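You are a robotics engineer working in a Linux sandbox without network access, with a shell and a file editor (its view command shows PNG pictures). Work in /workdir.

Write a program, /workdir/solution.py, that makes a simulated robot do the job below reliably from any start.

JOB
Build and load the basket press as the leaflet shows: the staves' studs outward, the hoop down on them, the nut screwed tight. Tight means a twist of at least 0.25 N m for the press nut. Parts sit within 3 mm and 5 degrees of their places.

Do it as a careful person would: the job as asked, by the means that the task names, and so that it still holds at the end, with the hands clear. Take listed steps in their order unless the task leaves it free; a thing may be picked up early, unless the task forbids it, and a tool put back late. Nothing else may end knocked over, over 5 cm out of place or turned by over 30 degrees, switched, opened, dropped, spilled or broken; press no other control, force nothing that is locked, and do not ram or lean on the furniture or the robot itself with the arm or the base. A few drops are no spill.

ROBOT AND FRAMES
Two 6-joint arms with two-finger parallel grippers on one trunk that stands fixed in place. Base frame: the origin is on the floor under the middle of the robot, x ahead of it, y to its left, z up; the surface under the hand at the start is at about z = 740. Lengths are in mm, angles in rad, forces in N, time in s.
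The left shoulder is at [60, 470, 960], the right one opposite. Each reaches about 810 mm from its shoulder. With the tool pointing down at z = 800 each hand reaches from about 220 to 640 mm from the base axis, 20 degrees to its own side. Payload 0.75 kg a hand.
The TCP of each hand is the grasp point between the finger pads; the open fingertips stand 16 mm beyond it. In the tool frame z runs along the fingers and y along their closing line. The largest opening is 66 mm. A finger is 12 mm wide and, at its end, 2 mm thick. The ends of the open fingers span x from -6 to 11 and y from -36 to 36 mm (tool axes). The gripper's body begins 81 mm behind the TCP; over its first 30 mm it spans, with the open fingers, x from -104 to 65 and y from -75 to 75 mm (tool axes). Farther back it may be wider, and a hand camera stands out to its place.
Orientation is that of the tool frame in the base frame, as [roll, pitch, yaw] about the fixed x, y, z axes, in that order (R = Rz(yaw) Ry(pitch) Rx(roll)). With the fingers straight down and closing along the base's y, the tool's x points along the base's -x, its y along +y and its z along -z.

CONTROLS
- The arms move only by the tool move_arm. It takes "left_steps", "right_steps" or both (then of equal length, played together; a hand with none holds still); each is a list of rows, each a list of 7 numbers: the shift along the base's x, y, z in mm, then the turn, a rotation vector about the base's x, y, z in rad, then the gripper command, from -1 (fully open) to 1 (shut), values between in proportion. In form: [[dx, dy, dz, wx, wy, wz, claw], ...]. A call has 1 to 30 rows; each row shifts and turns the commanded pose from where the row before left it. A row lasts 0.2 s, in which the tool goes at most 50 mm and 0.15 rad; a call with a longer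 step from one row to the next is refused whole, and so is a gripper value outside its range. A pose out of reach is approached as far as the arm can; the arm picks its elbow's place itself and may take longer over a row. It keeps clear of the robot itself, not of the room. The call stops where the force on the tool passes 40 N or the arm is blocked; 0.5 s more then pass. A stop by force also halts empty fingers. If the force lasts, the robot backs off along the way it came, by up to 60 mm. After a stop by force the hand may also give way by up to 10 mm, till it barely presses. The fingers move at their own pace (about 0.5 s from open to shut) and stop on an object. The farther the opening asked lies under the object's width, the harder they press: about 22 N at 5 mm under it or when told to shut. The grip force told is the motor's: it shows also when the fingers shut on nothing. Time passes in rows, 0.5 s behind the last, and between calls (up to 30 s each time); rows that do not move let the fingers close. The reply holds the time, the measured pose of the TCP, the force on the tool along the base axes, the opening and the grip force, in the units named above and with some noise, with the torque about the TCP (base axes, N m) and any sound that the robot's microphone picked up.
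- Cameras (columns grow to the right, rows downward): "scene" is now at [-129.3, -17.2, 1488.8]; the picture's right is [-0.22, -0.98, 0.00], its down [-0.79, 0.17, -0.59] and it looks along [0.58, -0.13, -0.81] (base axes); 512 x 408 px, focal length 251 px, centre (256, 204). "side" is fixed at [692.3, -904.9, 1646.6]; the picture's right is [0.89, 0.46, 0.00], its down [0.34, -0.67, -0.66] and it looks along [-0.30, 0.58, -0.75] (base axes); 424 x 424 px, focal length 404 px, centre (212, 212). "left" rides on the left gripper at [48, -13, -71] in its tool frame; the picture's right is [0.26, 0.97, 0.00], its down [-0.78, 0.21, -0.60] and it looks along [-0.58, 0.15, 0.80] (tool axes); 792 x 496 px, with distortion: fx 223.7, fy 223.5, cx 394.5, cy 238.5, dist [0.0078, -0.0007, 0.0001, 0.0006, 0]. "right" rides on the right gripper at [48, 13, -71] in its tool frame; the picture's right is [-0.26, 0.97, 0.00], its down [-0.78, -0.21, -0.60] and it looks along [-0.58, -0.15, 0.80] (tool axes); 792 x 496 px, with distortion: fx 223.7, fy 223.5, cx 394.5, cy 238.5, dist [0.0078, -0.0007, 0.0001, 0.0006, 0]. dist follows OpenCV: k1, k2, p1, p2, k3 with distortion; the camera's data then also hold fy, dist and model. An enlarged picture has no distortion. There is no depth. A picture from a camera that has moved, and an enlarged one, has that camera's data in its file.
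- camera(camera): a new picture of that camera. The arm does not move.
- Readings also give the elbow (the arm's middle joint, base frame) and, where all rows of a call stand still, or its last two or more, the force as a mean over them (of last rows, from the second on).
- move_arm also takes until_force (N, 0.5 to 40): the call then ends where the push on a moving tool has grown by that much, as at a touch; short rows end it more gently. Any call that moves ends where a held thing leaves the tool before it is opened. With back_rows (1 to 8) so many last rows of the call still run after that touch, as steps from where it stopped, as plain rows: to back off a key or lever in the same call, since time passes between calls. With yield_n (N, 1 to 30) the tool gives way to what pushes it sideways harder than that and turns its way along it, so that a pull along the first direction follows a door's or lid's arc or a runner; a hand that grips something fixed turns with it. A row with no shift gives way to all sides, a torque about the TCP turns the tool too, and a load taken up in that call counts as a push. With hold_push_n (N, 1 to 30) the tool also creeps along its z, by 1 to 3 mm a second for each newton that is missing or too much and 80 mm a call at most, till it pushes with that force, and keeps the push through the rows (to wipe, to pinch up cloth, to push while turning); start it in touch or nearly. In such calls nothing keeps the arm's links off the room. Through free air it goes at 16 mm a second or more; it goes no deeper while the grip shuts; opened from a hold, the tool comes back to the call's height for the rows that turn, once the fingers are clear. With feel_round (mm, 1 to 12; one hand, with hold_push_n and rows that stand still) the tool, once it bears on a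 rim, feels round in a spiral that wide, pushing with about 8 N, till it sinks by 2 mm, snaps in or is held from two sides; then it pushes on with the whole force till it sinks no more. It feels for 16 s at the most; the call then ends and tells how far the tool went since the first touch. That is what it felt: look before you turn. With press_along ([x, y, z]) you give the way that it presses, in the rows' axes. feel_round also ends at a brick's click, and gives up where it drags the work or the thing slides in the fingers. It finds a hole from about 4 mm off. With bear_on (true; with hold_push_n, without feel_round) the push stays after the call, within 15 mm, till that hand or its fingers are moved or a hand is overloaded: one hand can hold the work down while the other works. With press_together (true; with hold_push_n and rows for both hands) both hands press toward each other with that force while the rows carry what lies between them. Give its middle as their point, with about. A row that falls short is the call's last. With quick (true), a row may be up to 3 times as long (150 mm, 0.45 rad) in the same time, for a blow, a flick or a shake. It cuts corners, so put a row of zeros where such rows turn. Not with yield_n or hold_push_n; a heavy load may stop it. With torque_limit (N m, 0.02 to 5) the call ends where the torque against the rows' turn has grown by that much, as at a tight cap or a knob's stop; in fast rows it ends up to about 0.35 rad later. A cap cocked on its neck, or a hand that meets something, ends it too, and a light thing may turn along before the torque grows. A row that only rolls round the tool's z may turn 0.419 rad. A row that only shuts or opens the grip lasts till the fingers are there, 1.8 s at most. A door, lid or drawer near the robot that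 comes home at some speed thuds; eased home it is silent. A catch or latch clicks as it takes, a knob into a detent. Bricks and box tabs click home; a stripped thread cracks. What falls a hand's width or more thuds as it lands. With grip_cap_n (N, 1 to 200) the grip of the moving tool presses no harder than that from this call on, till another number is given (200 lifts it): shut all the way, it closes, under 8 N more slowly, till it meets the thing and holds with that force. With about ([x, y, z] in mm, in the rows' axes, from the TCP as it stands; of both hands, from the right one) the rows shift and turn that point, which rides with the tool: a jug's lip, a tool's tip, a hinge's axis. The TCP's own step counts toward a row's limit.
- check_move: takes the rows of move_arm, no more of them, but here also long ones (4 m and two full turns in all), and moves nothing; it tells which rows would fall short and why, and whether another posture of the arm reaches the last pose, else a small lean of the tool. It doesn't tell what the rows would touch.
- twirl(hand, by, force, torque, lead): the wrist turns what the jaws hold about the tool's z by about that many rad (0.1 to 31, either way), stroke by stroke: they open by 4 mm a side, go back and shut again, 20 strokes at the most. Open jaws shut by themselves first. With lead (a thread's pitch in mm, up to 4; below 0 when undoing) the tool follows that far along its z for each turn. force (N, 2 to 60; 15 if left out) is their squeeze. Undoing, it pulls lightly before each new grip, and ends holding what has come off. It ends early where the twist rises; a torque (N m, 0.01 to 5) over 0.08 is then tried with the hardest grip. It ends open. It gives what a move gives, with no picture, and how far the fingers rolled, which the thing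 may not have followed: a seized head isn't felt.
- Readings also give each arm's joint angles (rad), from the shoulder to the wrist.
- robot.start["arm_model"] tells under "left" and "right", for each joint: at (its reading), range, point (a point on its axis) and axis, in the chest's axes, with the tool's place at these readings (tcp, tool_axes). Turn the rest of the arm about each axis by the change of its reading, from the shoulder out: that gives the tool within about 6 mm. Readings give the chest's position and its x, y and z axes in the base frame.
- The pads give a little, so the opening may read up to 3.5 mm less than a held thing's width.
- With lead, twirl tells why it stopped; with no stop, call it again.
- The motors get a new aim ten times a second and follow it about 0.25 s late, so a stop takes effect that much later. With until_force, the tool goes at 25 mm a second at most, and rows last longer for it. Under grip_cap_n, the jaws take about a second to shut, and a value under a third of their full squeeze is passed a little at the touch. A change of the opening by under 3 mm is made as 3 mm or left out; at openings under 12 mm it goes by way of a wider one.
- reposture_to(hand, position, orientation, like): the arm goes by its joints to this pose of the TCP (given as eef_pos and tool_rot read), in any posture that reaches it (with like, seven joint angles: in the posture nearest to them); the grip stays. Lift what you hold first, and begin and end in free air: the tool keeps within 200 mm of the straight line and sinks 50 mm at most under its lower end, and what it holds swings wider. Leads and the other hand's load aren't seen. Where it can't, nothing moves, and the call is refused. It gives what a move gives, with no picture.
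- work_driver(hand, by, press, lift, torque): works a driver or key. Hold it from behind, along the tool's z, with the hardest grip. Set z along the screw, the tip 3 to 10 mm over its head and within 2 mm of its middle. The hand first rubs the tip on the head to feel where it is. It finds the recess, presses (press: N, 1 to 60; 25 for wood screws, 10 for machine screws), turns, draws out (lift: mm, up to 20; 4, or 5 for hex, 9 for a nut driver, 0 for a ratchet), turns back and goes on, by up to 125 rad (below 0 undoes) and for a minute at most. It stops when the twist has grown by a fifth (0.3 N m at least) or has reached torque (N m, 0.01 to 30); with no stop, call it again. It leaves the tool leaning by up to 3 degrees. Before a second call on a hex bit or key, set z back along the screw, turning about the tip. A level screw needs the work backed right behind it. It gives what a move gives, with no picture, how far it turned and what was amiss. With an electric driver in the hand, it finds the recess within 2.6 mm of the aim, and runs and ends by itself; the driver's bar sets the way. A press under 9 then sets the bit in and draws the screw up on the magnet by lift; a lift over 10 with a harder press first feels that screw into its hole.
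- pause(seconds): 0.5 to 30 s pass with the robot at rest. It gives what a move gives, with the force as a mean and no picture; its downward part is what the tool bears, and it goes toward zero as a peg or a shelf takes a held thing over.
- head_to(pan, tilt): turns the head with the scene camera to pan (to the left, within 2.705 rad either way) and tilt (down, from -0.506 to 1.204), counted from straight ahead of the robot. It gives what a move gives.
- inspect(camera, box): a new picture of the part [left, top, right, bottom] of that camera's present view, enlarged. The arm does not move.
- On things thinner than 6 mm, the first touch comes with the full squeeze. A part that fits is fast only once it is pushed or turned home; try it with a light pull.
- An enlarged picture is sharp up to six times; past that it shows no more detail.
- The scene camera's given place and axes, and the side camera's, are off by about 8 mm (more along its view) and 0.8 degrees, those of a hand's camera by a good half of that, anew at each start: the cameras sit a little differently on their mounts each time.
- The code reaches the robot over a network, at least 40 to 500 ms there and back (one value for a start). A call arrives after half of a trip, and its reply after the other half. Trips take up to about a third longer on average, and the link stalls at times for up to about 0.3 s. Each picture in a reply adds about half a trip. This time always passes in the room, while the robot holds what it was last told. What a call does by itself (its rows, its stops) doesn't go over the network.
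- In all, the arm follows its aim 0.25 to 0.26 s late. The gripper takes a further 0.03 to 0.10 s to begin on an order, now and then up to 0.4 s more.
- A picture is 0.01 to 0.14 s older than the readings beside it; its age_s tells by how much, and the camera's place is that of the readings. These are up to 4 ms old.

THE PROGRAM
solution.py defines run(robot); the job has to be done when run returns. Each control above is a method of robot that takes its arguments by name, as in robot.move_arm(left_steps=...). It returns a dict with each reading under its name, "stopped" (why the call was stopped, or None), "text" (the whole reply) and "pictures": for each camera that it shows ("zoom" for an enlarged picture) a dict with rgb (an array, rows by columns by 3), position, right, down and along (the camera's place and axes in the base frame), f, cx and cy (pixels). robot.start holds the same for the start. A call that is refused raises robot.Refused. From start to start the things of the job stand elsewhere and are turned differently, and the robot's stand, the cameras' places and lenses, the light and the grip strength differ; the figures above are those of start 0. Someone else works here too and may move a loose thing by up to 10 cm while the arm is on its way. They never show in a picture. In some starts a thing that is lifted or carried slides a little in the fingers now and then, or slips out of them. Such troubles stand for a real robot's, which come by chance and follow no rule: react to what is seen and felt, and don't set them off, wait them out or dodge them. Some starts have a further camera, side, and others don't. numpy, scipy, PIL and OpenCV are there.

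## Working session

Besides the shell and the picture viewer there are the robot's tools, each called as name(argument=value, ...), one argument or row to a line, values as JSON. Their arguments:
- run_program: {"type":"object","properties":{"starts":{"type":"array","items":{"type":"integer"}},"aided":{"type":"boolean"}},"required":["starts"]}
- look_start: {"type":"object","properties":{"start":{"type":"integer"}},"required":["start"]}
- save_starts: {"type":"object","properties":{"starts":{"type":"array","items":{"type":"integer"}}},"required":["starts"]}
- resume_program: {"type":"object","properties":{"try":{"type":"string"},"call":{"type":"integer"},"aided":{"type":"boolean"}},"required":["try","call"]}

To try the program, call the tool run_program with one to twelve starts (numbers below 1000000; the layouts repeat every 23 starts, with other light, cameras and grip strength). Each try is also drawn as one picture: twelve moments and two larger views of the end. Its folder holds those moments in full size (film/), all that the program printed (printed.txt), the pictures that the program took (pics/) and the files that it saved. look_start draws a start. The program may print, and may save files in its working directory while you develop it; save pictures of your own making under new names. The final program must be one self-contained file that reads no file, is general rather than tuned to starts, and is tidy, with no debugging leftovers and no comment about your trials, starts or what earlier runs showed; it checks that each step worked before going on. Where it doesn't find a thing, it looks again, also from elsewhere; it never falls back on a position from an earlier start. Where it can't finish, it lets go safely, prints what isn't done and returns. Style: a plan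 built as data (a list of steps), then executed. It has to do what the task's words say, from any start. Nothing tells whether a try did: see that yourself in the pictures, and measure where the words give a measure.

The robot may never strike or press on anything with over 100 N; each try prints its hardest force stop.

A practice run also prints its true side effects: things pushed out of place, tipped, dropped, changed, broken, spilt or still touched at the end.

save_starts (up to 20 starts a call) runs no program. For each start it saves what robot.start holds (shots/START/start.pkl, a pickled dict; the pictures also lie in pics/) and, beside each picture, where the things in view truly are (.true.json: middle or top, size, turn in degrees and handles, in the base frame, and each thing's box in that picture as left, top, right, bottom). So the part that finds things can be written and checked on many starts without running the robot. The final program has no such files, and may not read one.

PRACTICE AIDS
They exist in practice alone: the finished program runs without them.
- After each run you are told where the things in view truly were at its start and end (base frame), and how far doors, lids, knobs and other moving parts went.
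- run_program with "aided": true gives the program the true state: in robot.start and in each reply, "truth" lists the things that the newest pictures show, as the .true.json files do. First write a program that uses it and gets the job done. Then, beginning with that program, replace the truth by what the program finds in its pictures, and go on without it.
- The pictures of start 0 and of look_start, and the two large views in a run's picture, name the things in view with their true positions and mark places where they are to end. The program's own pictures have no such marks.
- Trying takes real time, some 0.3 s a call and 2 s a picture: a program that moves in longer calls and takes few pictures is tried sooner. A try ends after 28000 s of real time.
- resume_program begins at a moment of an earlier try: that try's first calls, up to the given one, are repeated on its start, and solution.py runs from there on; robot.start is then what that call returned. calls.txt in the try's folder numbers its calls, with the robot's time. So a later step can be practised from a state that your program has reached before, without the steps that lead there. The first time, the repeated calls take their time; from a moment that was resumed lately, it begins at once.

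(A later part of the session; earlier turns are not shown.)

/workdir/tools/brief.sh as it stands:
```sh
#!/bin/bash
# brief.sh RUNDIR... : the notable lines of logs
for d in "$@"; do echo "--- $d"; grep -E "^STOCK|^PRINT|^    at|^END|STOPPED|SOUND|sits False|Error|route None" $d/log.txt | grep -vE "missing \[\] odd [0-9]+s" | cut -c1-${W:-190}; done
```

run_program(
  starts=[103,105,107,108],
)

```text
start 103: the program ran to its end; ended at 1603 s after 815 calls; force stops 0; side effects: none; picture: runs/030_start103/film.png
truly, at the start (base frame, mm): oak stave middle [630.0, 71.0, 792.0], turned 72.0 degrees; oak stave middle [389.0, 154.0, 792.0], turned -120.0 degrees; oak stave middle [490.0, -37.0, 792.0], turned -73.0 degrees; oak stave middle [583.0, -218.0, 792.0], turned 170.0 degrees; oak stave middle [291.0, 240.0, 792.0], turned 77.0 degrees; oak stave middle [596.0, -59.0, 792.0], turned 97.0 degrees; oak stave middle [603.0, 174.0, 792.0], turned -88.0 degrees; oak stave middle [384.0, 328.0, 792.0], turned -148.0 degrees; iron hoop middle [554.0, -368.0, 748.0], turned -78.0 degrees; pomace parcel middle [303.0, 13.0, 780.0], turned -156.0 degrees; half board middle [315.0, -267.0, 753.0], turned 110.0 degrees; press block middle [334.0, -634.0, 753.0], turned 113.0 degrees; pomace parcel middle [306.0, 109.0, 780.0], turned -41.0 degrees; half board middle [327.0, -485.0, 753.0], turned -74.0 degrees; press block middle [566.0, -621.0, 753.0], turned 56.0 degrees; press nut middle [299.0, -79.0, 756.0], turned 62.0 degrees
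truly, at the end (base frame, mm): oak stave middle [387.0, -193.0, 842.0], turned -45.0 degrees; oak stave middle [490.0, -150.0, 842.0], turned 91.0 degrees; oak stave middle [430.0, -91.0, 842.0], turned -179.0 degrees; oak stave middle [472.0, -109.0, 842.0], turned 135.0 degrees; oak stave middle [473.0, -193.0, 842.0], turned 45.0 degrees; oak stave middle [370.0, -150.0, 842.0], turned -90.0 degrees; oak stave middle [430.0, -211.0, 842.0], turned 0.0 degrees; oak stave middle [388.0, -108.0, 842.0], turned -134.0 degrees; iron hoop middle [430.0, -152.0, 872.0], turned -89.0 degrees; pomace parcel middle [459.0, -150.0, 830.0], turned -90.0 degrees; half board middle [404.0, -151.0, 883.0], turned 93.0 degrees; press block middle [430.0, -127.0, 895.0], turned -92.0 degrees; pomace parcel middle [402.0, -150.0, 830.0], turned 90.0 degrees; half board middle [457.0, -150.0, 883.0], turned -89.0 degrees; press block middle [431.0, -171.0, 895.0], turned 90.0 degrees; press nut middle [430.0, -150.0, 924.0], turned -137.0 degrees
The press is built and the nut is tight.

start 105: the program ran to its end; ended at 1479 s after 707 calls; force stops 0; side effects: none; picture: runs/030_start105/film.png
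truly, at the start (base frame, mm): oak stave middle [249.0, 43.0, 792.0], turned -85.0 degrees; oak stave middle [388.0, 30.0, 792.0], turned 34.0 degrees; oak stave middle [244.0, 105.0, 792.0], turned 160.0 degrees; oak stave middle [615.0, -316.0, 792.0], turned 121.0 degrees; oak stave middle [531.0, 248.0, 792.0], turned 103.0 degrees; oak stave middle [300.0, -108.0, 792.0], turned -15.0 degrees; oak stave middle [488.0, -73.0, 792.0], turned -142.0 degrees; oak stave middle [488.0, 290.0, 792.0], turned -108.0 degrees; iron hoop middle [516.0, -440.0, 748.0], turned -89.0 degrees; pomace parcel middle [300.0, -26.0, 780.0], turned -165.0 degrees; half board middle [365.0, -528.0, 753.0], turned 132.0 degrees; press block middle [357.0, -419.0, 753.0], turned -90.0 degrees; pomace parcel middle [371.0, 156.0, 780.0], turned -82.0 degrees; half board middle [271.0, -651.0, 753.0], turned 83.0 degrees; press block middle [407.0, -635.0, 753.0], turned 17.0 degrees; press nut middle [294.0, -175.0, 756.0], turned 175.0 degrees
truly, at the end (base frame, mm): oak stave middle [489.0, -200.0, 842.0], turned 90.0 degrees; oak stave middle [388.0, -158.0, 842.0], turned -135.0 degrees; oak stave middle [388.0, -242.0, 842.0], turned -45.0 degrees; oak stave middle [472.0, -242.0, 842.0], turned 45.0 degrees; oak stave middle [430.0, -260.0, 842.0], turned 0.0 degrees; oak stave middle [430.0, -141.0, 842.0], turned -180.0 degrees; oak stave middle [472.0, -158.0, 842.0], turned 135.0 degrees; oak stave middle [371.0, -200.0, 842.0], turned -90.0 degrees; iron hoop middle [430.0, -200.0, 872.0], turned 90.0 degrees; pomace parcel middle [457.0, -201.0, 830.0], turned -90.0 degrees; half board middle [404.0, -200.0, 883.0], turned 90.0 degrees; press block middle [429.0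, -177.0, 895.0], turned 90.0 degrees; pomace parcel middle [404.0, -200.0, 830.0], turned 90.0 degrees; half board middle [455.0, -198.0, 883.0], turned -90.0 degrees; press block middle [431.0, -221.0, 895.0], turned 90.0 degrees; press nut middle [430.0, -200.0, 924.0], turned 16.0 degrees
The press is built and the nut is tight.

start 107: the program ran to its end; ended at 1522 s after 737 calls; force stops 0; side effects: none; picture: runs/030_start107/film.png
truly, at the start (base frame, mm): oak stave middle [429.0, 127.0, 792.0], turned 147.0 degrees; oak stave middle [308.0, -43.0, 792.0], turned -142.0 degrees; oak stave middle [666.0, -65.0, 792.0], turned 157.0 degrees; oak stave middle [318.0, -134.0, 792.0], turned 176.0 degrees; oak stave middle [399.0, 198.0, 792.0], turned 143.0 degrees; oak stave middle [561.0, -88.0, 792.0], turned 80.0 degrees; oak stave middle [293.0, 11.0, 792.0], turned -164.0 degrees; oak stave middle [458.0, -2.0, 792.0], turned -86.0 degrees; iron hoop middle [607.0, -570.0, 748.0], turned 96.0 degrees; pomace parcel middle [396.0, -13.0, 780.0], turned -70.0 degrees; half board middle [368.0, -342.0, 753.0], turned -95.0 degrees; press block middle [312.0, -573.0, 753.0], turned 60.0 degrees; pomace parcel middle [660.0, -176.0, 780.0], turned -106.0 degrees; half board middle [455.0, -484.0, 753.0], turned 5.0 degrees; press block middle [593.0, -321.0, 753.0], turned 84.0 degrees; press nut middle [314.0, 145.0, 756.0], turned -28.0 degrees
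truly, at the end (base frame, mm): oak stave middle [480.0, -259.0, 842.0], turned 0.0 degrees; oak stave middle [540.0, -200.0, 842.0], turned 90.0 degrees; oak stave middle [438.0, -242.0, 842.0], turned -45.0 degrees; oak stave middle [480.0, -141.0, 842.0], turned 180.0 degrees; oak stave middle [420.0, -200.0, 842.0], turned -90.0 degrees; oak stave middle [522.0, -242.0, 842.0], turned 45.0 degrees; oak stave middle [522.0, -158.0, 842.0], turned 135.0 degrees; oak stave middle [438.0, -158.0, 842.0], turned -135.0 degrees; iron hoop middle [480.0, -200.0, 872.0], turned -90.0 degrees; pomace parcel middle [507.0, -201.0, 830.0], turned -90.0 degrees; half board middle [455.0, -201.0, 883.0], turned 90.0 degrees; press block middle [478.0, -178.0, 895.0], turned -90.0 degrees; pomace parcel middle [453.0, -199.0, 830.0], turned 90.0 degrees; half board middle [506.0, -200.0, 883.0], turned -90.0 degrees; press block middle [480.0, -222.0, 895.0], turned 90.0 degrees; press nut middle [480.0, -200.0, 924.0], turned 171.0 degrees
The press is built and the nut is tight.

start 108: the program ran to its end; ended at 1880 s after 985 calls; force stops 0; side effects: none; picture: runs/030_start108/film.png
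truly, at the start (base frame, mm): oak stave middle [447.0, 107.0, 792.0], turned -77.0 degrees; oak stave middle [370.0, -101.0, 792.0], turned 168.0 degrees; oak stave middle [519.0, 290.0, 792.0], turned -125.0 degrees; oak stave middle [330.0, -35.0, 792.0], turned 30.0 degrees; oak stave middle [645.0, 255.0, 792.0], turned -179.0 degrees; oak stave middle [437.0, -3.0, 792.0], turned -69.0 degrees; oak stave middle [653.0, 112.0, 792.0], turned 7.0 degrees; oak stave middle [561.0, -28.0, 792.0], turned 128.0 degrees; iron hoop middle [533.0, -391.0, 748.0], turned -175.0 degrees; pomace parcel middle [362.0, 99.0, 780.0], turned 1.0 degrees; half board middle [358.0, -295.0, 753.0], turned 117.0 degrees; press block middle [406.0, -628.0, 753.0], turned 148.0 degrees; pomace parcel middle [332.0, 219.0, 780.0], turned 127.0 degrees; half board middle [374.0, -492.0, 753.0], turned -107.0 degrees; press block middle [522.0, -599.0, 753.0], turned 113.0 degrees; press nut middle [339.0, -185.0, 756.0], turned -104.0 degrees
truly, at the end (base frame, mm): oak stave middle [522.0, -192.0, 842.0], turned 45.0 degrees; oak stave middle [522.0, -107.0, 842.0], turned 135.0 degrees; oak stave middle [438.0, -108.0, 842.0], turned -135.0 degrees; oak stave middle [540.0, -150.0, 842.0], turned 90.0 degrees; oak stave middle [480.0, -209.0, 842.0], turned 0.0 degrees; oak stave middle [480.0, -90.0, 842.0], turned -180.0 degrees; oak stave middle [421.0, -150.0, 842.0], turned -90.0 degrees; oak stave middle [438.0, -191.0, 842.0], turned -45.0 degrees; iron hoop middle [480.0, -150.0, 872.0], turned -90.0 degrees; pomace parcel middle [509.0, -150.0, 830.0], turned -90.0 degrees; half board middle [455.0, -150.0, 883.0], turned 90.0 degrees; press block middle [480.0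, -128.0, 895.0], turned 90.0 degrees; pomace parcel middle [454.0, -150.0, 830.0], turned 89.0 degrees; half board middle [507.0, -148.0, 883.0], turned -89.0 degrees; press block middle [481.0, -171.0, 895.0], turned -90.0 degrees; press nut middle [480.0, -150.0, 924.0], turned -135.0 degrees
Trouble: the left arm was stopped on its way: stopped in row 4 (left hand): the held thing
Trouble: the left arm was stopped on its way: stopped in row 6 (left hand): the held thing
The press is built and the nut is tight.
```

```bash
cd /workdir && tools/brief.sh runs/030_* && grep -n -B12 -A14 "STOPPED" runs/030_start108/log.txt | cut -c1-200 | head -90
```

```text
--- runs/030_start103
      sits False [ 0.4 -3.2 -0.1 -0.6 -0.1  3. ]
   STOPPED 801 stopped in row 9 (right hand): the torque grew by the amount asked; the commanded pose is now the measured one
PRINT The press is built and the nut is tight.
END 815 calls t=1603 real 1005
--- runs/030_start105
      route None 0.8s
      route None 0.5s
      route None 0.5s
      route None 0.7s
      route None 0.8s
      route None 0.5s
      route None 0.4s
      route None 1.0s
   STOPPED 696 stopped in row 11 (right hand): the torque grew by the amount asked; the commanded pose is now the measured one
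PRINT The press is built and the nut is tight.
END 707 calls t=1479 real 956
--- runs/030_start107
   STOPPED 721 stopped in row 17 (right hand): the torque grew by the amount asked; the commanded pose is now the measured one
PRINT The press is built and the nut is tight.
END 737 calls t=1522 real 928
--- runs/030_start108
   STOPPED 110 stopped in row 4 (left hand): the held thing left the tool; the commanded pose is now the measured one
PRINT Trouble: the left arm was stopped on its way: stopped in row 4 (left hand): the held thing left the tool; the commanded pose is now the measured one
    at sweep < deliver < carry_out < fill < attempt
STOCK 2 9 views missing [] odd parcel[358.  96. 740.]~parcel[ -4.  -3.  -0.   0.  -1. 150.] 29s
   STOPPED 206 stopped in row 6 (left hand): the held thing left the tool; the commanded pose is now the measured one
PRINT Trouble: the left arm was stopped on its way: stopped in row 6 (left hand): the held thing left the tool; the commanded pose is now the measured one
    at sweep < deliver < carry_out < fill < attempt
STOCK 3 9 views missing [] odd parcel[351. 207. 739.]~parcel[-21.  -8.  -1.  -1.  -0.  -1.] 25s
      sits False [ 0.9 -1.3  0.5  0.   0.1 -0.9]
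   STOPPED 930 stopped in row 8 (right hand): the torque grew by the amount asked; the commanded pose is now the measured one
   STOPPED 967 stopped in row 7 (right hand): the torque grew by the amount asked; the commanded pose is now the measured one
PRINT The press is built and the nut is tight.
END 985 calls t=1880 real 1193
22-   58 sighting 0.80/224 [-0.2 -0.1 -0.1  0.1  0.1 -0.1]
23-   60 sighting 0.83/223 [-0.7 -0.1 -0.4  0.  -0.  -0. ]
24-   62 sighting 0.80/225 [-0.  -0.1 -0.   0.  -0.  -0. ]
25-CAL 21 median 0.17 max [0.6 0.6 0.5 0.6 0.4 0.8 0.8 0.3 0.4 0.4 1.2 0.4 0.4 0.2 0.6 0.3 0.9 0.3 0.2 0.5 0.2] [ 481.98 -147.17    0.29]
26-## 62 take_stock t=171
27-STOCK 1 9 views missing [] odd 43s
28-## 99 fetch t=228
29-## 99 fill parcel 1 t=228
30-== 99 parcel 1 left from [364. 101. 740.] to [360.  80. 740.] more 1 cost 2.8 w 36.4 pad [ 0.  0. 71.] lean 1 swivel 0.00 0 3.4s
31-   101 locate 0.76/162 [-0.7  0.2  0.  -0.7  0.5 -0.4]
32-      grip 106 w 36.5 F [0.8 0.4 5.4]
33-   108 in_hand 0.75/170 [ 0.5 -0.4 -0.2 -0.1  0.5 -0.1]
34:   STOPPED 110 stopped in row 4 (left hand): the held thing left the tool; the commanded pose is now the measured one
35-PRINT Trouble: the left arm was stopped on its way: stopped in row 4 (left hand): the held thing left the tool; the commanded pose is now the measured one
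36-    at sweep < deliver < carry_out < fill < attempt
37-STOCK 2 9 views missing [] odd parcel[358.  96. 740.]~parcel[ -4.  -3.  -0.   0.  -1. 150.] 29s
38-== 150 parcel 1 left from [358.  96. 740.] to [360.  80. 740.] more 1 cost 2.9 w 36.4 pad [ 0.  0. 71.] lean 15 swivel 0.00 0 2.5s
39-   153 locate 0.65/201 [-0.9  0.8  0.3 -0.5 -0.4 -0.2]
40-      grip 158 w 36.5 F [ 2.2 -1.6 -0.5]
41-   160 in_hand 0.61/215 [-1.   0.6  0.1  0.7  0.8 -0.5]
42-   162 in_hand 0.58/214 [-1.1  0.6  0.5  0.8 -0.1 -0.5]
43-   169 locate 0.58/241 [-0.   1.  -0.9  0.2  0.2  0.5]
44-== 169 parcel 1 right from [357.  84. 739.] to [ 509. -147.  790.] more 0 cost 1.5 w 36.4 pad [15.  0. 71.] lean 30 swivel 0.00 0 0.9s
45-   173 locate 0.58/249 [-0.6 -0.1  0.5 -0.3 -0.3 -0.8]
46-      grip 177 w 36.5 F [-2.1 -4.9  1.2]
47-   179 in_hand 0.55/228 [ 1.7 -0.2 -0.3  0.2  0.1  0.1]
48-   181 gauge 0.53/227 [-0.4 -0.4 -0.7  0.3  0.8  0.3] | 0.73/382 [-0.1 -0.2  0.1 -0.  -0.   0. ]
--
53-      off [ 1.1  0.5  0.5 -0.2  0.9 -0.7] held [ 2.8  0.3 -0.6 -0.1 -0.3 -0.3] w 36.5 F [ 0.3 -0.6  5. ]
54-   189 gauge 0.50/196 [-1.  -0.6 -0.4 -0.   1.7  0.4] | 0.56/69 [ 4.  -1.1  4.9 -0.6  0.6  0.3] | 0.38/65 [ 1.6 -1.2 -2.2 -0.1 -1.8  0.9] | 0.33/66 [-0.5 -0.8 -0.7  0.  -1.1  0.8]
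55-      off [ 3.5 -0.1  6.9 -0.5 -1.1 -0.8] held [ 4.3  0.4 -0.1 -0.2 -2.  -0.3] w 36.5 F [ 1.3  1.8 -5.7]
56-   192 gauge 0.49/196 [-0.  -0.3 -0.4 -0.2  0.1  0.2] | 0.63/73 [ 6.   1.2  1.3  0.1 -5.3  0.4] | 0.35/60 [ 2.5 -0.3 -3.5 -0.8 -1.4  3.3] | 0.37/69 [ 2.8 -1.2 -1.5  0.4 -1.2 -0.2]
57-      off [ 0.9 -0.3  1.7  0.2  0.   0. ] held [ 4.6 -0.1  0.2 -0.3 -2.1 -0.1] w 36.5 F [-1.3 -1.4  3.9]
58-   197 confirm 0.77/382 [-0.1 -0.1  0.  -0.   0.   0. ] | 0.62/212 [ 0.7  0.2  0.1  0.2  0.7 -0.1]
59-      sits True [ 0.3  0.3  0.   0.   0.  -0.1]
60-## 197 fill parcel 0 t=443
61-== 197 parcel 0 left from [333. 222. 738.] to [320. 120. 740.] more 1 cost 2.8 w 36.4 pad [ 0.  0. 71.] lean 1 swivel 0.00 0 1.2s
62-   200 locate 0.79/165 [-1.  -0.6  2.6 -0.4  0.3  0.7]
63-      grip 203 w 36.5 F [-0.7  0.3  5.4]
64-   205 in_hand 0.78/181 [-0.5  0.5  1.1  0.9 -0.4  0. ]
65:   STOPPED 206 stopped in row 6 (left hand): the held thing left the tool; the commanded pose is now the measured one
66-PRINT Trouble: the left arm was stopped on its way: stopped in row 6 (left hand): the held thing left the tool; the commanded pose is now the measured one
67-    at sweep < deliver < carry_out < fill < attempt
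68-STOCK 3 9 views missing [] odd parcel[351. 207. 739.]~parcel[-21.  -8.  -1.  -1.  -0.  -1.] 25s
69-== 246 parcel 0 left from [351. 207. 739.] to [320. 120. 740.] more 1 cost 2.9 w 36.4 pad [ 0.  0. 71.] lean 15 swivel 0.00 0 1.3s
70-   249 locate 0.63/209 [-0.8 -0.4  0.7 -0.6  0.2  1.2]
71-      grip 253 w 36.5 F [-0.7  1.6  0.1]
72-   255 in_hand 0.62/215 [-0.6  0.4 -0.   0.7  0.5 -0.6]
73-   257 in_hand 0.66/214 [-0.3 -0.3  0.3  0.6  0.1 -0.6]
74-   264 locate 0.66/208 [ 0.7 -0.2 -0.1 -0.1  0.1 -0.1]
75-== 264 parcel 0 right from [320. 120. 740.] to [ 454. -147.  790.] more 0 cost 1.5 w 36.4 pad [-15.   0.  71.] lean 30 swivel 0.00 0 1.0s
76-   269 locate 0.63/249 [ 0.3 -0.2 -0.7  0.2 -0.5 -0.2]
77-      grip 272 w 36.5 F [-2.7 -6.8  0.9]
78-   274 in_hand 0.62/233 [ 0.7 -0.1 -0.7 -0.4  0.5  0.1]
79-   277 gauge 0.59/236 [ 0.6 -0.7 -0.3 -0.4  0.   0.1] | 0.72/535 [-0.1  0.2 -0.  -0.  -0.   0.1]
--
387-      twist 891 q6 2.620 aim 2.621 T 0.07 z 937.2 F [-3.3 -2.7 -2.1]
388-   897 locate 0.61/227 [-0.1 -0.2 -0.   0.3 -0.4  0.3]
389-      grip 901 w 25.6 F [-2.9 -2.9 -0.2]
390-      twist 902 q6 2.602 aim 2.610 T 0.03 z 935.8 F [ 1.9  0.8 -3.4]
391-   908 locate 0.60/237 [-0.   0.  -0.1  0.2 -0.3 -0.1]
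392-      grip 910 w 25.6 F [-0.8  0.3  4.7]
393-      twist 911 q6 2.587 aim 2.594 T 0.06 z 934.2 F [2.4 1.7 5.1]
394-   917 locate 0.59/230 [-0.1 -0.1  0.2  0.2 -0.3 -0.5]
395-      grip 920 w 25.6 F [0.6 0.5 4.3]
396-      twist 921 q6 2.573 aim 2.586 T 0.09 z 934.5 F [5.7 3.8 3.4]
397-   927 locate 0.61/235 [-0.   0.   0.2  0.1 -0.3  0.2]
398-      grip 929 w 25.6 F [0.6 0.4 6.3]
399:   STOPPED 930 stopped in row 8 (right hand): the torque grew by the amount asked; the commanded pose is now the measured one
400-      twist 930 q6 0.153 aim 0.153 T -0.08 z 934.8 F [-1.5 -0.5  0.3]
401-      twist 931 q6 0.153 aim 0.168 T 0.04 z 934.8 F [-1.9 -1.4  0. ]
402-      twist 932 q6 0.153 aim 0.183 T 0.14 z 934.8 F [-2.  -0.9 -1.3]
403-      twist 933 q6 0.155 aim 0.198 T 0.29 z 934.8 F [-2.6 -0.8 -0.5]
404-      twist 934 q6 0.155 aim 0.213 T 0.40 z 934.8 F [2.6 1.  1.8]
405-      twist 935 q6 0.163 aim 0.228 T 0.50 z 934.8 F [2.5 1.3 1.6]
406-      twist 936 q6 0.192 aim 0.243 T 0.39 z 934.9 F [-1.3 -1.9 -2.3]
407-      twist 937 q6 0.194 aim 0.258 T 0.41 z 934.8 F [-0.7 -1.  -0.4]
408-      twist 938 q6 0.215 aim 0.273 T 0.44 z 934.8 F [-0.7 -1.4 -1. ]
409-      twist 939 q6 0.236 aim 0.288 T 0.38 z 934.8 F [-1.2 -1.6  3.6]
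410-      twist 940 q6 0.243 aim 0.303 T 0.43 z 934.8 F [-1.2 -1.5 -1.1]
411-      twist 941 q6 0.260 aim 0.318 T 0.33 z 934.8 F [-1.2 -1.7 -1.4]
412-      twist 942 q6 0.279 aim 0.333 T 0.38 z 934.8 F [-1.2 -2.5 -1.2]
413-      twist 943 q6 0.298 aim 0.348 T 0.35 z 934.8 F [-2.1 -1.6 -1.5]
--
416-      twist 946 q6 0.337 aim 0.393 T 0.30 z 934.8 F [2.4 1.4 1.4]
417-      twist 947 q6 0.355 aim 0.408 T 0.31 z 934.8 F [2.3 1.6 1.9]
418-      twist 948 q6 0.371 aim 0.423 T 0.35 z 934.8 F [2.1 0.6 1.8]
419-      twist 949 q6 0.390 aim 0.438 T 0.31 z 934.7 F [-0.3 -1.1  0.5]
420-      twist 950 q6 0.407 aim 0.453 T 0.29 z 934.7 F [2.4 1.1 1.8]
421-      twist 951 q6 0.427 aim 0.468 T 0.30 z 934.8 F [-0.5 -1.4 -0.2]
```

run_program(
  starts=[109,110,111,112],
)

```text
start 109: the program ran to its end; ended at 1454 s after 768 calls; force stops 0; side effects: none; picture: runs/031_start109/film.png
truly, at the start (base frame, mm): oak stave middle [596.0, 47.0, 792.0], turned 147.0 degrees; oak stave middle [592.0, 137.0, 792.0], turned 64.0 degrees; oak stave middle [251.0, 58.0, 792.0], turned -124.0 degrees; oak stave middle [371.0, 95.0, 792.0], turned 79.0 degrees; oak stave middle [265.0, -8.0, 792.0], turned -38.0 degrees; oak stave middle [298.0, -205.0, 792.0], turned -129.0 degrees; oak stave middle [490.0, -138.0, 792.0], turned -170.0 degrees; oak stave middle [579.0, -79.0, 792.0], turned 173.0 degrees; iron hoop middle [550.0, -524.0, 748.0], turned 10.0 degrees; pomace parcel middle [320.0, -312.0, 780.0], turned -118.0 degrees; half board middle [337.0, -724.0, 753.0], turned 179.0 degrees; press block middle [309.0, -592.0, 753.0], turned -111.0 degrees; pomace parcel middle [360.0, -77.0, 780.0], turned -131.0 degrees; half board middle [367.0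, -466.0, 753.0], turned 108.0 degrees; press block middle [577.0, -657.0, 753.0], turned -84.0 degrees; press nut middle [580.0, -160.0, 756.0], turned 115.0 degrees
truly, at the end (base frame, mm): oak stave middle [371.0, -250.0, 842.0], turned -90.0 degrees; oak stave middle [388.0, -292.0, 842.0], turned -45.0 degrees; oak stave middle [472.0, -208.0, 842.0], turned 135.0 degrees; oak stave middle [430.0, -309.0, 842.0], turned 0.0 degrees; oak stave middle [472.0, -292.0, 842.0], turned 45.0 degrees; oak stave middle [430.0, -191.0, 842.0], turned -180.0 degrees; oak stave middle [490.0, -250.0, 842.0], turned 90.0 degrees; oak stave middle [388.0, -208.0, 842.0], turned -135.0 degrees; iron hoop middle [431.0, -249.0, 872.0], turned -89.0 degrees; pomace parcel middle [457.0, -249.0, 830.0], turned -90.0 degrees; half board middle [456.0, -250.0, 883.0], turned -90.0 degrees; press block middle [431.0, -271.0, 895.0], turned -90.0 degrees; pomace parcel middle [401.0, -250.0, 830.0], turned 90.0 degrees; half board middle [405.0, -249.0, 883.0], turned 91.0 degrees; press block middle [430.0, -228.0, 895.0], turned 90.0 degrees; press nut middle [430.0, -250.0, 924.0], turned 106.0 degrees
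Trouble: the right arm was stopped on its way: stopped in row 6 (right hand): the held thi
Trouble: a block is not where it was
The press is built and the nut is tight.

start 110: the program ran to its end; ended at 1523 s after 768 calls; force stops 0; side effects: none; picture: runs/031_start110/film.png
truly, at the start (base frame, mm): oak stave middle [457.0, -39.0, 792.0], turned -70.0 degrees; oak stave middle [333.0, 79.0, 792.0], turned -121.0 degrees; oak stave middle [348.0, 201.0, 792.0], turned 33.0 degrees; oak stave middle [634.0, -71.0, 792.0], turned -163.0 degrees; oak stave middle [323.0, -93.0, 792.0], turned -9.0 degrees; oak stave middle [666.0, 145.0, 792.0], turned -100.0 degrees; oak stave middle [586.0, 49.0, 792.0], turned -136.0 degrees; oak stave middle [513.0, -65.0, 792.0], turned 59.0 degrees; iron hoop middle [503.0, -388.0, 748.0], turned 129.0 degrees; pomace parcel middle [276.0, -163.0, 780.0], turned -2.0 degrees; half board middle [290.0, -343.0, 753.0], turned 156.0 degrees; press block middle [619.0, -591.0, 753.0], turned -93.0 degrees; pomace parcel middle [353.0, 293.0, 780.0], turned -22.0 degrees; half board middle [291.0, -507.0, 753.0], turned -66.0 degrees; press block middle [506.0, -608.0, 753.0], turned 9.0 degrees; press nut middle [265.0, 15.0, 756.0], turned -102.0 degrees
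truly, at the end (base frame, mm): oak stave middle [430.0, -209.0, 842.0], turned 0.0 degrees; oak stave middle [472.0, -192.0, 842.0], turned 45.0 degrees; oak stave middle [388.0, -108.0, 842.0], turned -135.0 degrees; oak stave middle [472.0, -108.0, 842.0], turned 135.0 degrees; oak stave middle [490.0, -150.0, 842.0], turned 90.0 degrees; oak stave middle [388.0, -192.0, 842.0], turned -45.0 degrees; oak stave middle [371.0, -150.0, 842.0], turned -90.0 degrees; oak stave middle [430.0, -90.0, 842.0], turned -180.0 degrees; iron hoop middle [430.0, -150.0, 872.0], turned 91.0 degrees; pomace parcel middle [457.0, -149.0, 830.0], turned -90.0 degrees; half board middle [456.0, -150.0, 883.0], turned -89.0 degrees; press block middle [432.0, -171.0, 895.0], turned 91.0 degrees; pomace parcel middle [402.0, -150.0, 830.0], turned 90.0 degrees; half board middle [405.0, -150.0, 883.0], turned 91.0 degrees; press block middle [430.0, -128.0, 895.0], turned 90.0 degrees; press nut middle [430.0, -150.0, 924.0], turned -160.0 degrees
Trouble: a block is not where it was
The press is built and the nut is tight.

start 111: the program ran to its end; ended at 1570 s after 793 calls; force stops 0; side effects: none; picture: runs/031_start111/film.png
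truly, at the start (base frame, mm): oak stave middle [383.0, 140.0, 792.0], turned 139.0 degrees; oak stave middle [600.0, 146.0, 792.0], turned -170.0 degrees; oak stave middle [599.0, -194.0, 792.0], turned -3.0 degrees; oak stave middle [256.0, -93.0, 792.0], turned 167.0 degrees; oak stave middle [453.0, -78.0, 792.0], turned 125.0 degrees; oak stave middle [285.0, 220.0, 792.0], turned -47.0 degrees; oak stave middle [307.0, 130.0, 792.0], turned -34.0 degrees; oak stave middle [279.0, -165.0, 792.0], turned -59.0 degrees; iron hoop middle [527.0, -372.0, 748.0], turned 63.0 degrees; pomace parcel middle [577.0, -93.0, 780.0], turned 150.0 degrees; half board middle [312.0, -276.0, 753.0], turned -74.0 degrees; press block middle [457.0, -678.0, 753.0], turned -85.0 degrees; pomace parcel middle [299.0, 27.0, 780.0], turned -153.0 degrees; half board middle [296.0, -525.0, 753.0], turned 72.0 degrees; press block middle [362.0, -630.0, 753.0], turned 98.0 degrees; press nut middle [328.0, -91.0, 756.0], turned -4.0 degrees
truly, at the end (base frame, mm): oak stave middle [371.0, -200.0, 842.0], turned -90.0 degrees; oak stave middle [388.0, -241.0, 842.0], turned -45.0 degrees; oak stave middle [472.0, -242.0, 842.0], turned 45.0 degrees; oak stave middle [430.0, -140.0, 842.0], turned -180.0 degrees; oak stave middle [472.0, -158.0, 842.0], turned 135.0 degrees; oak stave middle [430.0, -259.0, 842.0], turned 0.0 degrees; oak stave middle [388.0, -158.0, 842.0], turned -135.0 degrees; oak stave middle [490.0, -200.0, 842.0], turned 90.0 degrees; iron hoop middle [430.0, -200.0, 872.0], turned 90.0 degrees; pomace parcel middle [403.0, -200.0, 830.0], turned 90.0 degrees; half board middle [456.0, -200.0, 883.0], turned -90.0 degrees; press block middle [431.0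, -179.0, 895.0], turned -91.0 degrees; pomace parcel middle [459.0, -199.0, 830.0], turned -90.0 degrees; half board middle [404.0, -200.0, 883.0], turned 90.0 degrees; press block middle [431.0, -221.0, 895.0], turned -90.0 degrees; press nut middle [430.0, -200.0, 924.0], turned -14.0 degrees
Trouble: the fingers do not get round the parcel
The press is built and the nut is tight.

start 112: the program ran to its end; ended at 1343 s after 665 calls; force stops 0; side effects: none; picture: runs/031_start112/film.png
truly, at the start (base frame, mm): oak stave middle [429.0, -126.0, 792.0], turned -159.0 degrees; oak stave middle [557.0, -304.0, 792.0], turned 45.0 degrees; oak stave middle [318.0, -335.0, 792.0], turned -9.0 degrees; oak stave middle [270.0, -267.0, 792.0], turned -177.0 degrees; oak stave middle [303.0, 147.0, 792.0], turned -78.0 degrees; oak stave middle [579.0, 151.0, 792.0], turned -54.0 degrees; oak stave middle [343.0, 100.0, 792.0], turned -177.0 degrees; oak stave middle [305.0, 41.0, 792.0], turned -33.0 degrees; iron hoop middle [494.0, -444.0, 748.0], turned 175.0 degrees; pomace parcel middle [382.0, -42.0, 780.0], turned 91.0 degrees; half board middle [316.0, -537.0, 753.0], turned 2.0 degrees; press block middle [297.0, -743.0, 753.0], turned -117.0 degrees; pomace parcel middle [539.0, -178.0, 780.0], turned 153.0 degrees; half board middle [599.0, -694.0, 753.0], turned 29.0 degrees; press block middle [655.0, -525.0, 753.0], turned 67.0 degrees; press nut middle [273.0, -67.0, 756.0], turned 174.0 degrees
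truly, at the end (base frame, mm): oak stave middle [472.0, -208.0, 842.0], turned 135.0 degrees; oak stave middle [388.0, -208.0, 842.0], turned -135.0 degrees; oak stave middle [490.0, -250.0, 842.0], turned 90.0 degrees; oak stave middle [473.0, -292.0, 842.0], turned 45.0 degrees; oak stave middle [430.0, -310.0, 842.0], turned 0.0 degrees; oak stave middle [388.0, -292.0, 842.0], turned -45.0 degrees; oak stave middle [371.0, -250.0, 842.0], turned -90.0 degrees; oak stave middle [430.0, -190.0, 842.0], turned 180.0 degrees; iron hoop middle [431.0, -249.0, 872.0], turned 90.0 degrees; pomace parcel middle [458.0, -248.0, 830.0], turned -90.0 degrees; half board middle [457.0, -249.0, 883.0], turned -90.0 degrees; press block middle [430.0, -229.0, 895.0], turned 90.0 degrees; pomace parcel middle [403.0, -250.0, 830.0], turned 90.0 degrees; half board middle [405.0, -251.0, 883.0], turned 90.0 degrees; press block middle [430.0, -271.0, 895.0], turned -90.0 degrees; press nut middle [430.0, -250.0, 924.0], turned 21.0 degrees
The press is built and the nut is tight.
```

```bash
cd /workdir && tools/brief.sh runs/031_* && ls runs/031_start109 | grep -vE "^o[0-9]|^state" ; grep -n -B6 -A8 "do not get round" runs/031_start111/log.txt | cut -c1-200; grep -n -B4 -A8 "STOPPED.*held" runs/031_start109/log.txt | cut -c1-200; grep -n -B4 -A5 "not where" runs/031_start1{09,10}/log.txt | cut -c1-200
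```

```text
--- runs/031_start109
   STOPPED 119 stopped in row 6 (right hand): the held thing left the tool; the commanded pose is now the measured one
PRINT Trouble: the right arm was stopped on its way: stopped in row 6 (right hand): the held thing left the tool; the commanded pose is now the measured one
    at sweep < deliver < carry_out < fill < attempt
STOCK 2 9 views missing [] odd parcel[ 290. -328.  740.]~parcel[ 28. -19.  -0.   1.  -0.  -1.] 16s
PRINT Trouble: a block is not where it was
    at pick < carry_out < fill < attempt
STOCK 3 9 views missing [] odd block[ 587. -582.  742.]~hoop[ 27. -64.   2.   0.   0.  88.] 7s
   STOPPED 755 stopped in row 9 (right hand): the torque grew by the amount asked; the commanded pose is now the measured one
PRINT The press is built and the nut is tight.
END 768 calls t=1454 real 873
--- runs/031_start110
      route None 0.5s
      route None 0.4s
      route None 0.3s
      route None 0.5s
      route None 0.5s
      route None 0.3s
      route None 0.5s
      route None 0.5s
      route None 0.3s
PRINT Trouble: a block is not where it was
    at pick < carry_out < fill < attempt
STOCK 2 9 views missing [] odd block[ 608. -695.  740.]~block[ 105.   -5.    0.    0.    0. -172.] 9s
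   STOPPED 754 stopped in row 12 (right hand): the torque grew by the amount asked; the commanded pose is now the measured one
PRINT The press is built and the nut is tight.
END 768 calls t=1523 real 878
--- runs/031_start111
PRINT Trouble: the fingers do not get round the parcel
    at pick < carry_out < fill < attempt
STOCK 2 9 views missing [] odd block[ 354. -638.  733.]~block[-7.  9. -7. -0.  0.  0.] 15s
      sits False [ 1.7 -0.7 -0.2 -0.1  0.5  0.2]
   STOPPED 777 stopped in row 10 (right hand): the torque grew by the amount asked; the commanded pose is now the measured one
PRINT The press is built and the nut is tight.
END 793 calls t=1570 real 900
--- runs/031_start112
   STOPPED 651 stopped in row 10 (right hand): the torque grew by the amount asked; the commanded pose is now the measured one
PRINT The press is built and the nut is tight.
END 665 calls t=1343 real 780
calls.txt
film
film.png
log.txt
pan.pkl
pics
printed.txt
solution.py
stock1.jpg
stock1.pkl
stock2.jpg
stock2.pkl
stock3.jpg
stock3.pkl
41-   138 confirm 0.81/379 [-0.   0.4  0.2  0.   0.  -0. ] | 0.62/212 [1.1 0.7 1.3 0.1 0.2 0.6]
42-      sits True [1.  0.8 0.  0.  0.  0.6]
43-## 138 fill parcel 0 t=315
44-== 138 parcel 0 right from [572. -98. 740.] to [ 397. -203.  790.] more 0 cost 2.1 w 36.4 pad [15.  0. 71.] lean 30 swivel 0.00 0 1.0s
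45-   141 locate 0.69/248 [ 1.1 -0.6 -0.5 -0.8 -0.4 -0. ]
46-      settle False 5 [ 2.2 -1.   3.9  0.4 -0.   0. ]
47:PRINT Trouble: the fingers do not get round the parcel
48-    at pick < carry_out < fill < attempt
49-STOCK 2 9 views missing [] odd block[ 354. -638.  733.]~block[-7.  9. -7. -0.  0.  0.] 15s
50-== 194 parcel 0 right from [572. -98. 740.] to [ 397. -203.  790.] more 0 cost 3.0 w 36.4 pad [15.  0. 76.] lean 30 swivel 0.00 0 1.0s
51-   199 locate 0.70/245 [ 0.8 -0.2 -0.6 -0.6 -0.2 -0.1]
52-      grip 205 w 36.4 F [ 6.9  7.6 -1. ]
53-   207 in_hand 0.60/226 [ 0.4  0.2 -1.2 -0.2 -0.3  0.1]
54-   209 gauge 0.58/225 [-0.5  0.2 -0.  -0.2  0.4  0.1] | 0.63/513 [-0.1 -0.1  0.5  0.1 -0.2 -0. ]
55-      off [-0.6 16.6 33.6 -0.1 -0.3  0. ] held [ 0.7 -0.5  1.1 -0.2 -0.1  0.1] w 36.4 F [ 0.4 -0.4  0.1]
30-== 106 parcel 1 right from [ 322. -312.  740.] to [ 458. -250.  790.] more 0 cost 1.5 w 36.4 pad [15.  0. 71.] lean 30 swivel 0.00 0 1.5s
31-   110 locate 0.65/246 [-0.8  0.2  0.8  0.7 -0.2 -0.3]
32-      grip 116 w 36.2 F [ 0.5  0.1 -0.6]
33-   118 in_hand 0.59/229 [-0.3  0.3  0.1 -0.1  0.4 -0.2]
34:   STOPPED 119 stopped in row 6 (right hand): the held thing left the tool; the commanded pose is now the measured one
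35-PRINT Trouble: the right arm was stopped on its way: stopped in row 6 (right hand): the held thing left the tool; the commanded pose is now the measured one
36-    at sweep < deliver < carry_out < fill < attempt
37-STOCK 2 9 views missing [] odd parcel[ 290. -328.  740.]~parcel[ 28. -19.  -0.   1.  -0.  -1.] 16s
38-== 163 parcel 1 right from [ 290. -328.  740.] to [ 458. -250.  790.] more 0 cost 2.0 w 36.4 pad [-15.   0.  71.] lean 30 swivel 0.00 0 1.8s
39-   168 locate 0.68/249 [-1.3 -0.8 -0.2  0.3  0.6  0. ]
40-      grip 173 w 36.2 F [3.2 2.1 2.5]
41-   175 in_hand 0.68/229 [-0.7 -0.1 -0.9 -0.   0.2  0.2]
42-   177 gauge 0.63/233 [ 0.5 -0.3 -0.  -0.1  0.   0.3] | 0.86/390 [ 0.3 -0.4 -0.1 -0.1  0.1  0. ]
runs/031_start109/log.txt-235-      sits True [ 1.1 -0.1  0.   0.   0.   0.2]
runs/031_start109/log.txt-236-## 511 fill block 1 t=928
runs/031_start109/log.txt-237-== 511 block 0 right from [ 577. -656.  741.] to [ 430. -229.  882.] more 0 cost 1.2 w 26 pad [ 0. 21. 24.] lean 1 swivel 0.00 0 0.7s
runs/031_start109/log.txt-238-   514 locate 0.08/149 [-4.7 17.   0.6 -0.1 -0.1  2.2]
runs/031_start109/log.txt:239:PRINT Trouble: a block is not where it was
runs/031_start109/log.txt-240-    at pick < carry_out < fill < attempt
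runs/031_start109/log.txt-241-STOCK 3 9 views missing [] odd block[ 587. -582.  742.]~hoop[ 27. -64.   2.   0.   0.  88.] 7s
runs/031_start109/log.txt-242-== 559 block 0 right from [ 587. -582.  742.] to [ 430. -229.  882.] more 0 cost 1.2 w 26 pad [  0. -21.  24.] lean 1 swivel 0.00 0 0.6s
runs/031_start109/log.txt-243-   563 locate 0.69/145 [ 1.4 -2.4 -1.6 -1.3 -0.6  0.5]
runs/031_start109/log.txt-244-      grip 566 w 24.9 F [-0.2 -0.2  5.2]
--
runs/031_start110/log.txt-269-      sits True [0.9 0.3 0.  0.  0.  0.2]
runs/031_start110/log.txt-270-## 544 fill block 0 t=1039
runs/031_start110/log.txt-271-== 544 block 1 right from [ 619. -597.  740.] to [ 431. -171.  882.] more 0 cost 1.4 w 26 pad [ 0. 21. 24.] lean 1 swivel 0.00 0 0.3s
runs/031_start110/log.txt-272-   547 locate 0.08/170 [-10.7  -6.1   0.   -0.    0.1   3.3]
runs/031_start110/log.txt:273:PRINT Trouble: a block is not where it was
runs/031_start110/log.txt-274-    at pick < carry_out < fill < attempt
runs/031_start110/log.txt-275-STOCK 2 9 views missing [] odd block[ 608. -695.  740.]~block[ 105.   -5.    0.    0.    0. -172.] 9s
runs/031_start110/log.txt-276-== 587 block 1 right from [ 608. -695.  740.] to [ 431. -171.  882.] more 0 cost 1.2 w 26 pad [ 0. 21. 24.] lean 1 swivel 0.00 0 0.4s
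runs/031_start110/log.txt-277-   592 locate 0.77/147 [-0.1  6.6  0.3  0.1 -0.4 -0.4]
runs/031_start110/log.txt-278-      grip 596 w 25.0 F [-6.3  1.7  2.5]
```

run_program(
  starts=[113,114,115,116],
)

```text
start 113: the program ran to its end; ended at 1525 s after 779 calls; force stops 0; side effects: none; picture: runs/032_start113/film.png
truly, at the start (base frame, mm): oak stave middle [576.0, -97.0, 792.0], turned -21.0 degrees; oak stave middle [441.0, 319.0, 792.0], turned -60.0 degrees; oak stave middle [630.0, 220.0, 792.0], turned 69.0 degrees; oak stave middle [395.0, 274.0, 792.0], turned -103.0 degrees; oak stave middle [313.0, 62.0, 792.0], turned -171.0 degrees; oak stave middle [628.0, 73.0, 792.0], turned -27.0 degrees; oak stave middle [368.0, -6.0, 792.0], turned 67.0 degrees; oak stave middle [327.0, -60.0, 792.0], turned 76.0 degrees; iron hoop middle [531.0, -412.0, 748.0], turned 179.0 degrees; pomace parcel middle [330.0, 303.0, 780.0], turned 117.0 degrees; half board middle [307.0, -345.0, 753.0], turned -177.0 degrees; press block middle [257.0, -563.0, 753.0], turned -154.0 degrees; pomace parcel middle [328.0, 182.0, 780.0], turned -19.0 degrees; half board middle [282.0, -450.0, 753.0], turned -66.0 degrees; press block middle [419.0, -566.0, 753.0], turned -151.0 degrees; press nut middle [449.0, -288.0, 756.0], turned 54.0 degrees
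truly, at the end (base frame, mm): oak stave middle [472.0, -108.0, 842.0], turned 135.0 degrees; oak stave middle [430.0, -210.0, 842.0], turned 0.0 degrees; oak stave middle [388.0, -192.0, 842.0], turned -45.0 degrees; oak stave middle [388.0, -108.0, 842.0], turned -135.0 degrees; oak stave middle [472.0, -192.0, 842.0], turned 45.0 degrees; oak stave middle [371.0, -150.0, 842.0], turned -90.0 degrees; oak stave middle [489.0, -150.0, 842.0], turned 90.0 degrees; oak stave middle [430.0, -91.0, 842.0], turned 180.0 degrees; iron hoop middle [431.0, -149.0, 872.0], turned 90.0 degrees; pomace parcel middle [403.0, -148.0, 830.0], turned 90.0 degrees; half board middle [404.0, -151.0, 883.0], turned 90.0 degrees; press block middle [430.0, -171.0, 895.0], turned -90.0 degrees; pomace parcel middle [459.0, -151.0, 830.0], turned -91.0 degrees; half board middle [456.0, -151.0, 883.0], turned -90.0 degrees; press block middle [430.0, -127.0, 895.0], turned 87.0 degrees; press nut middle [430.0, -150.0, 924.0], turned 107.0 degrees
The press is built and the nut is tight.

start 114: the program ran to its end; ended at 1933 s after 904 calls; force stops 0; side effects: none; picture: runs/032_start114/film.png
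truly, at the start (base frame, mm): oak stave middle [552.0, -75.0, 792.0], turned -81.0 degrees; oak stave middle [327.0, -14.0, 792.0], turned -78.0 degrees; oak stave middle [314.0, 203.0, 792.0], turned 36.0 degrees; oak stave middle [370.0, 197.0, 792.0], turned 11.0 degrees; oak stave middle [579.0, -152.0, 792.0], turned -126.0 degrees; oak stave middle [424.0, 320.0, 792.0], turned 153.0 degrees; oak stave middle [612.0, 98.0, 792.0], turned 88.0 degrees; oak stave middle [601.0, 182.0, 792.0], turned 163.0 degrees; iron hoop middle [527.0, -452.0, 748.0], turned -87.0 degrees; pomace parcel middle [299.0, -206.0, 780.0], turned 144.0 degrees; half board middle [357.0, -367.0, 753.0], turned 92.0 degrees; press block middle [378.0, -511.0, 753.0], turned 115.0 degrees; pomace parcel middle [306.0, 132.0, 780.0], turned 12.0 degrees; half board middle [301.0, -652.0, 753.0], turned 10.0 degrees; press block middle [678.0, -536.0, 753.0], turned -127.0 degrees; press nut middle [544.0, -241.0, 756.0], turned 28.0 degrees
truly, at the end (base frame, mm): oak stave middle [472.0, -108.0, 842.0], turned 135.0 degrees; oak stave middle [489.0, -150.0, 842.0], turned 90.0 degrees; oak stave middle [472.0, -193.0, 842.0], turned 45.0 degrees; oak stave middle [388.0, -108.0, 842.0], turned -135.0 degrees; oak stave middle [430.0, -91.0, 842.0], turned 180.0 degrees; oak stave middle [430.0, -209.0, 842.0], turned 0.0 degrees; oak stave middle [388.0, -192.0, 842.0], turned -45.0 degrees; oak stave middle [371.0, -150.0, 842.0], turned -90.0 degrees; iron hoop middle [430.0, -150.0, 872.0], turned -90.0 degrees; pomace parcel middle [458.0, -150.0, 830.0], turned -90.0 degrees; half board middle [405.0, -150.0, 883.0], turned 90.0 degrees; press block middle [430.0,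 -128.0, 895.0], turned 89.0 degrees; pomace parcel middle [402.0, -151.0, 830.0], turned 90.0 degrees; half board middle [456.0, -150.0, 883.0], turned -90.0 degrees; press block middle [432.0, -171.0, 895.0], turned 89.0 degrees; press nut middle [430.0, -150.0, 924.0], turned -46.0 degrees
Trouble: the right arm was stopped on its way: stopped in row 9 (right hand): the held thi
Trouble: the right arm was stopped on its way: stopped in row 20 (right hand): the held th
Trouble: the block has left the fingers
The press is built and the nut is tight.

start 115: the program ran to its end; ended at 1415 s after 711 calls; force stops 0; side effects: none; picture: runs/032_start115/film.png
truly, at the start (base frame, mm): oak stave middle [308.0, 195.0, 792.0], turned -113.0 degrees; oak stave middle [306.0, 292.0, 792.0], turned 86.0 degrees; oak stave middle [524.0, -269.0, 792.0], turned 156.0 degrees; oak stave middle [520.0, -189.0, 792.0], turned 50.0 degrees; oak stave middle [243.0, 203.0, 792.0], turned -15.0 degrees; oak stave middle [534.0, 56.0, 792.0], turned 10.0 degrees; oak stave middle [232.0, -226.0, 792.0], turned -169.0 degrees; oak stave middle [468.0, -326.0, 792.0], turned 54.0 degrees; iron hoop middle [488.0, -524.0, 748.0], turned -27.0 degrees; pomace parcel middle [456.0, -104.0, 780.0], turned 126.0 degrees; half board middle [280.0, -364.0, 753.0], turned -55.0 degrees; press block middle [271.0, -708.0, 753.0], turned 79.0 degrees; pomace parcel middle [312.0, 92.0, 780.0], turned -75.0 degrees; half board middle [259.0, -561.0, 753.0], turned -21.0 degrees; press block middle [420.0, -699.0, 753.0], turned -32.0 degrees; press nut middle [236.0, -14.0, 756.0], turned 87.0 degrees
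truly, at the end (base frame, mm): oak stave middle [338.0, -158.0, 842.0], turned -135.0 degrees; oak stave middle [380.0, -259.0, 842.0], turned 0.0 degrees; oak stave middle [422.0, -242.0, 842.0], turned 45.0 degrees; oak stave middle [440.0, -200.0, 842.0], turned 90.0 degrees; oak stave middle [338.0, -242.0, 842.0], turned -45.0 degrees; oak stave middle [321.0, -200.0, 842.0], turned -90.0 degrees; oak stave middle [380.0, -141.0, 842.0], turned -180.0 degrees; oak stave middle [422.0, -158.0, 842.0], turned 135.0 degrees; iron hoop middle [380.0, -201.0, 872.0], turned -90.0 degrees; pomace parcel middle [352.0, -199.0, 830.0], turned 90.0 degrees; half board middle [355.0, -201.0, 883.0], turned 90.0 degrees; press block middle [380.0, -222.0, 895.0], turned 89.0 degrees; pomace parcel middle [408.0, -199.0, 830.0], turned -90.0 degrees; half board middle [407.0, -200.0, 883.0], turned -89.0 degrees; press block middle [379.0, -178.0, 895.0], turned -90.0 degrees; press nut middle [380.0, -200.0, 924.0], turned 19.0 degrees
Trouble: the left arm was stopped on its way: stopped in row 6 (left hand): the held thing
The press is built and the nut is tight.

start 116: the program ran to its end; ended at 1723 s after 749 calls; force stops 0; side effects: none; picture: runs/032_start116/film.png
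truly, at the start (base frame, mm): oak stave middle [272.0, 119.0, 792.0], turned 15.0 degrees; oak stave middle [280.0, -139.0, 792.0], turned 132.0 degrees; oak stave middle [336.0, 59.0, 792.0], turned 136.0 degrees; oak stave middle [387.0, -309.0, 792.0], turned 169.0 degrees; oak stave middle [214.0, 123.0, 792.0], turned 169.0 degrees; oak stave middle [564.0, 208.0, 792.0], turned -133.0 degrees; oak stave middle [523.0, -47.0, 792.0], turned -25.0 degrees; oak stave middle [535.0, 47.0, 792.0], turned -98.0 degrees; iron hoop middle [438.0, -444.0, 748.0], turned 104.0 degrees; pomace parcel middle [435.0, -88.0, 780.0], turned -174.0 degrees; half board middle [235.0, -314.0, 753.0], turned -169.0 degrees; press block middle [260.0, -492.0, 753.0], turned -64.0 degrees; pomace parcel middle [290.0, 269.0, 780.0], turned -14.0 degrees; half board middle [492.0, -656.0, 753.0], turned -133.0 degrees; press block middle [242.0, -711.0, 753.0], turned -17.0 degrees; press nut middle [235.0, -53.0, 756.0], turned 75.0 degrees
truly, at the end (base frame, mm): oak stave middle [422.0, -243.0, 842.0], turned 45.0 degrees; oak stave middle [439.0, -200.0, 842.0], turned 90.0 degrees; oak stave middle [380.0, -141.0, 842.0], turned 180.0 degrees; oak stave middle [422.0, -158.0, 842.0], turned 135.0 degrees; oak stave middle [338.0, -242.0, 842.0], turned -45.0 degrees; oak stave middle [338.0, -158.0, 842.0], turned -135.0 degrees; oak stave middle [380.0, -260.0, 842.0], turned 0.0 degrees; oak stave middle [321.0, -200.0, 842.0], turned -90.0 degrees; iron hoop middle [379.0, -199.0, 872.0], turned -90.0 degrees; pomace parcel middle [352.0, -199.0, 830.0], turned 90.0 degrees; half board middle [355.0, -200.0, 883.0], turned 90.0 degrees; press block middle [379.0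, -221.0, 895.0], turned -91.0 degrees; pomace parcel middle [407.0, -200.0, 830.0], turned -90.0 degrees; half board middle [406.0, -200.0, 883.0], turned -90.0 degrees; press block middle [381.0, -179.0, 895.0], turned -90.0 degrees; press nut middle [380.0, -200.0, 924.0], turned 20.0 degrees
Trouble: a block is not where it was
The press is built and the nut is tight.
```

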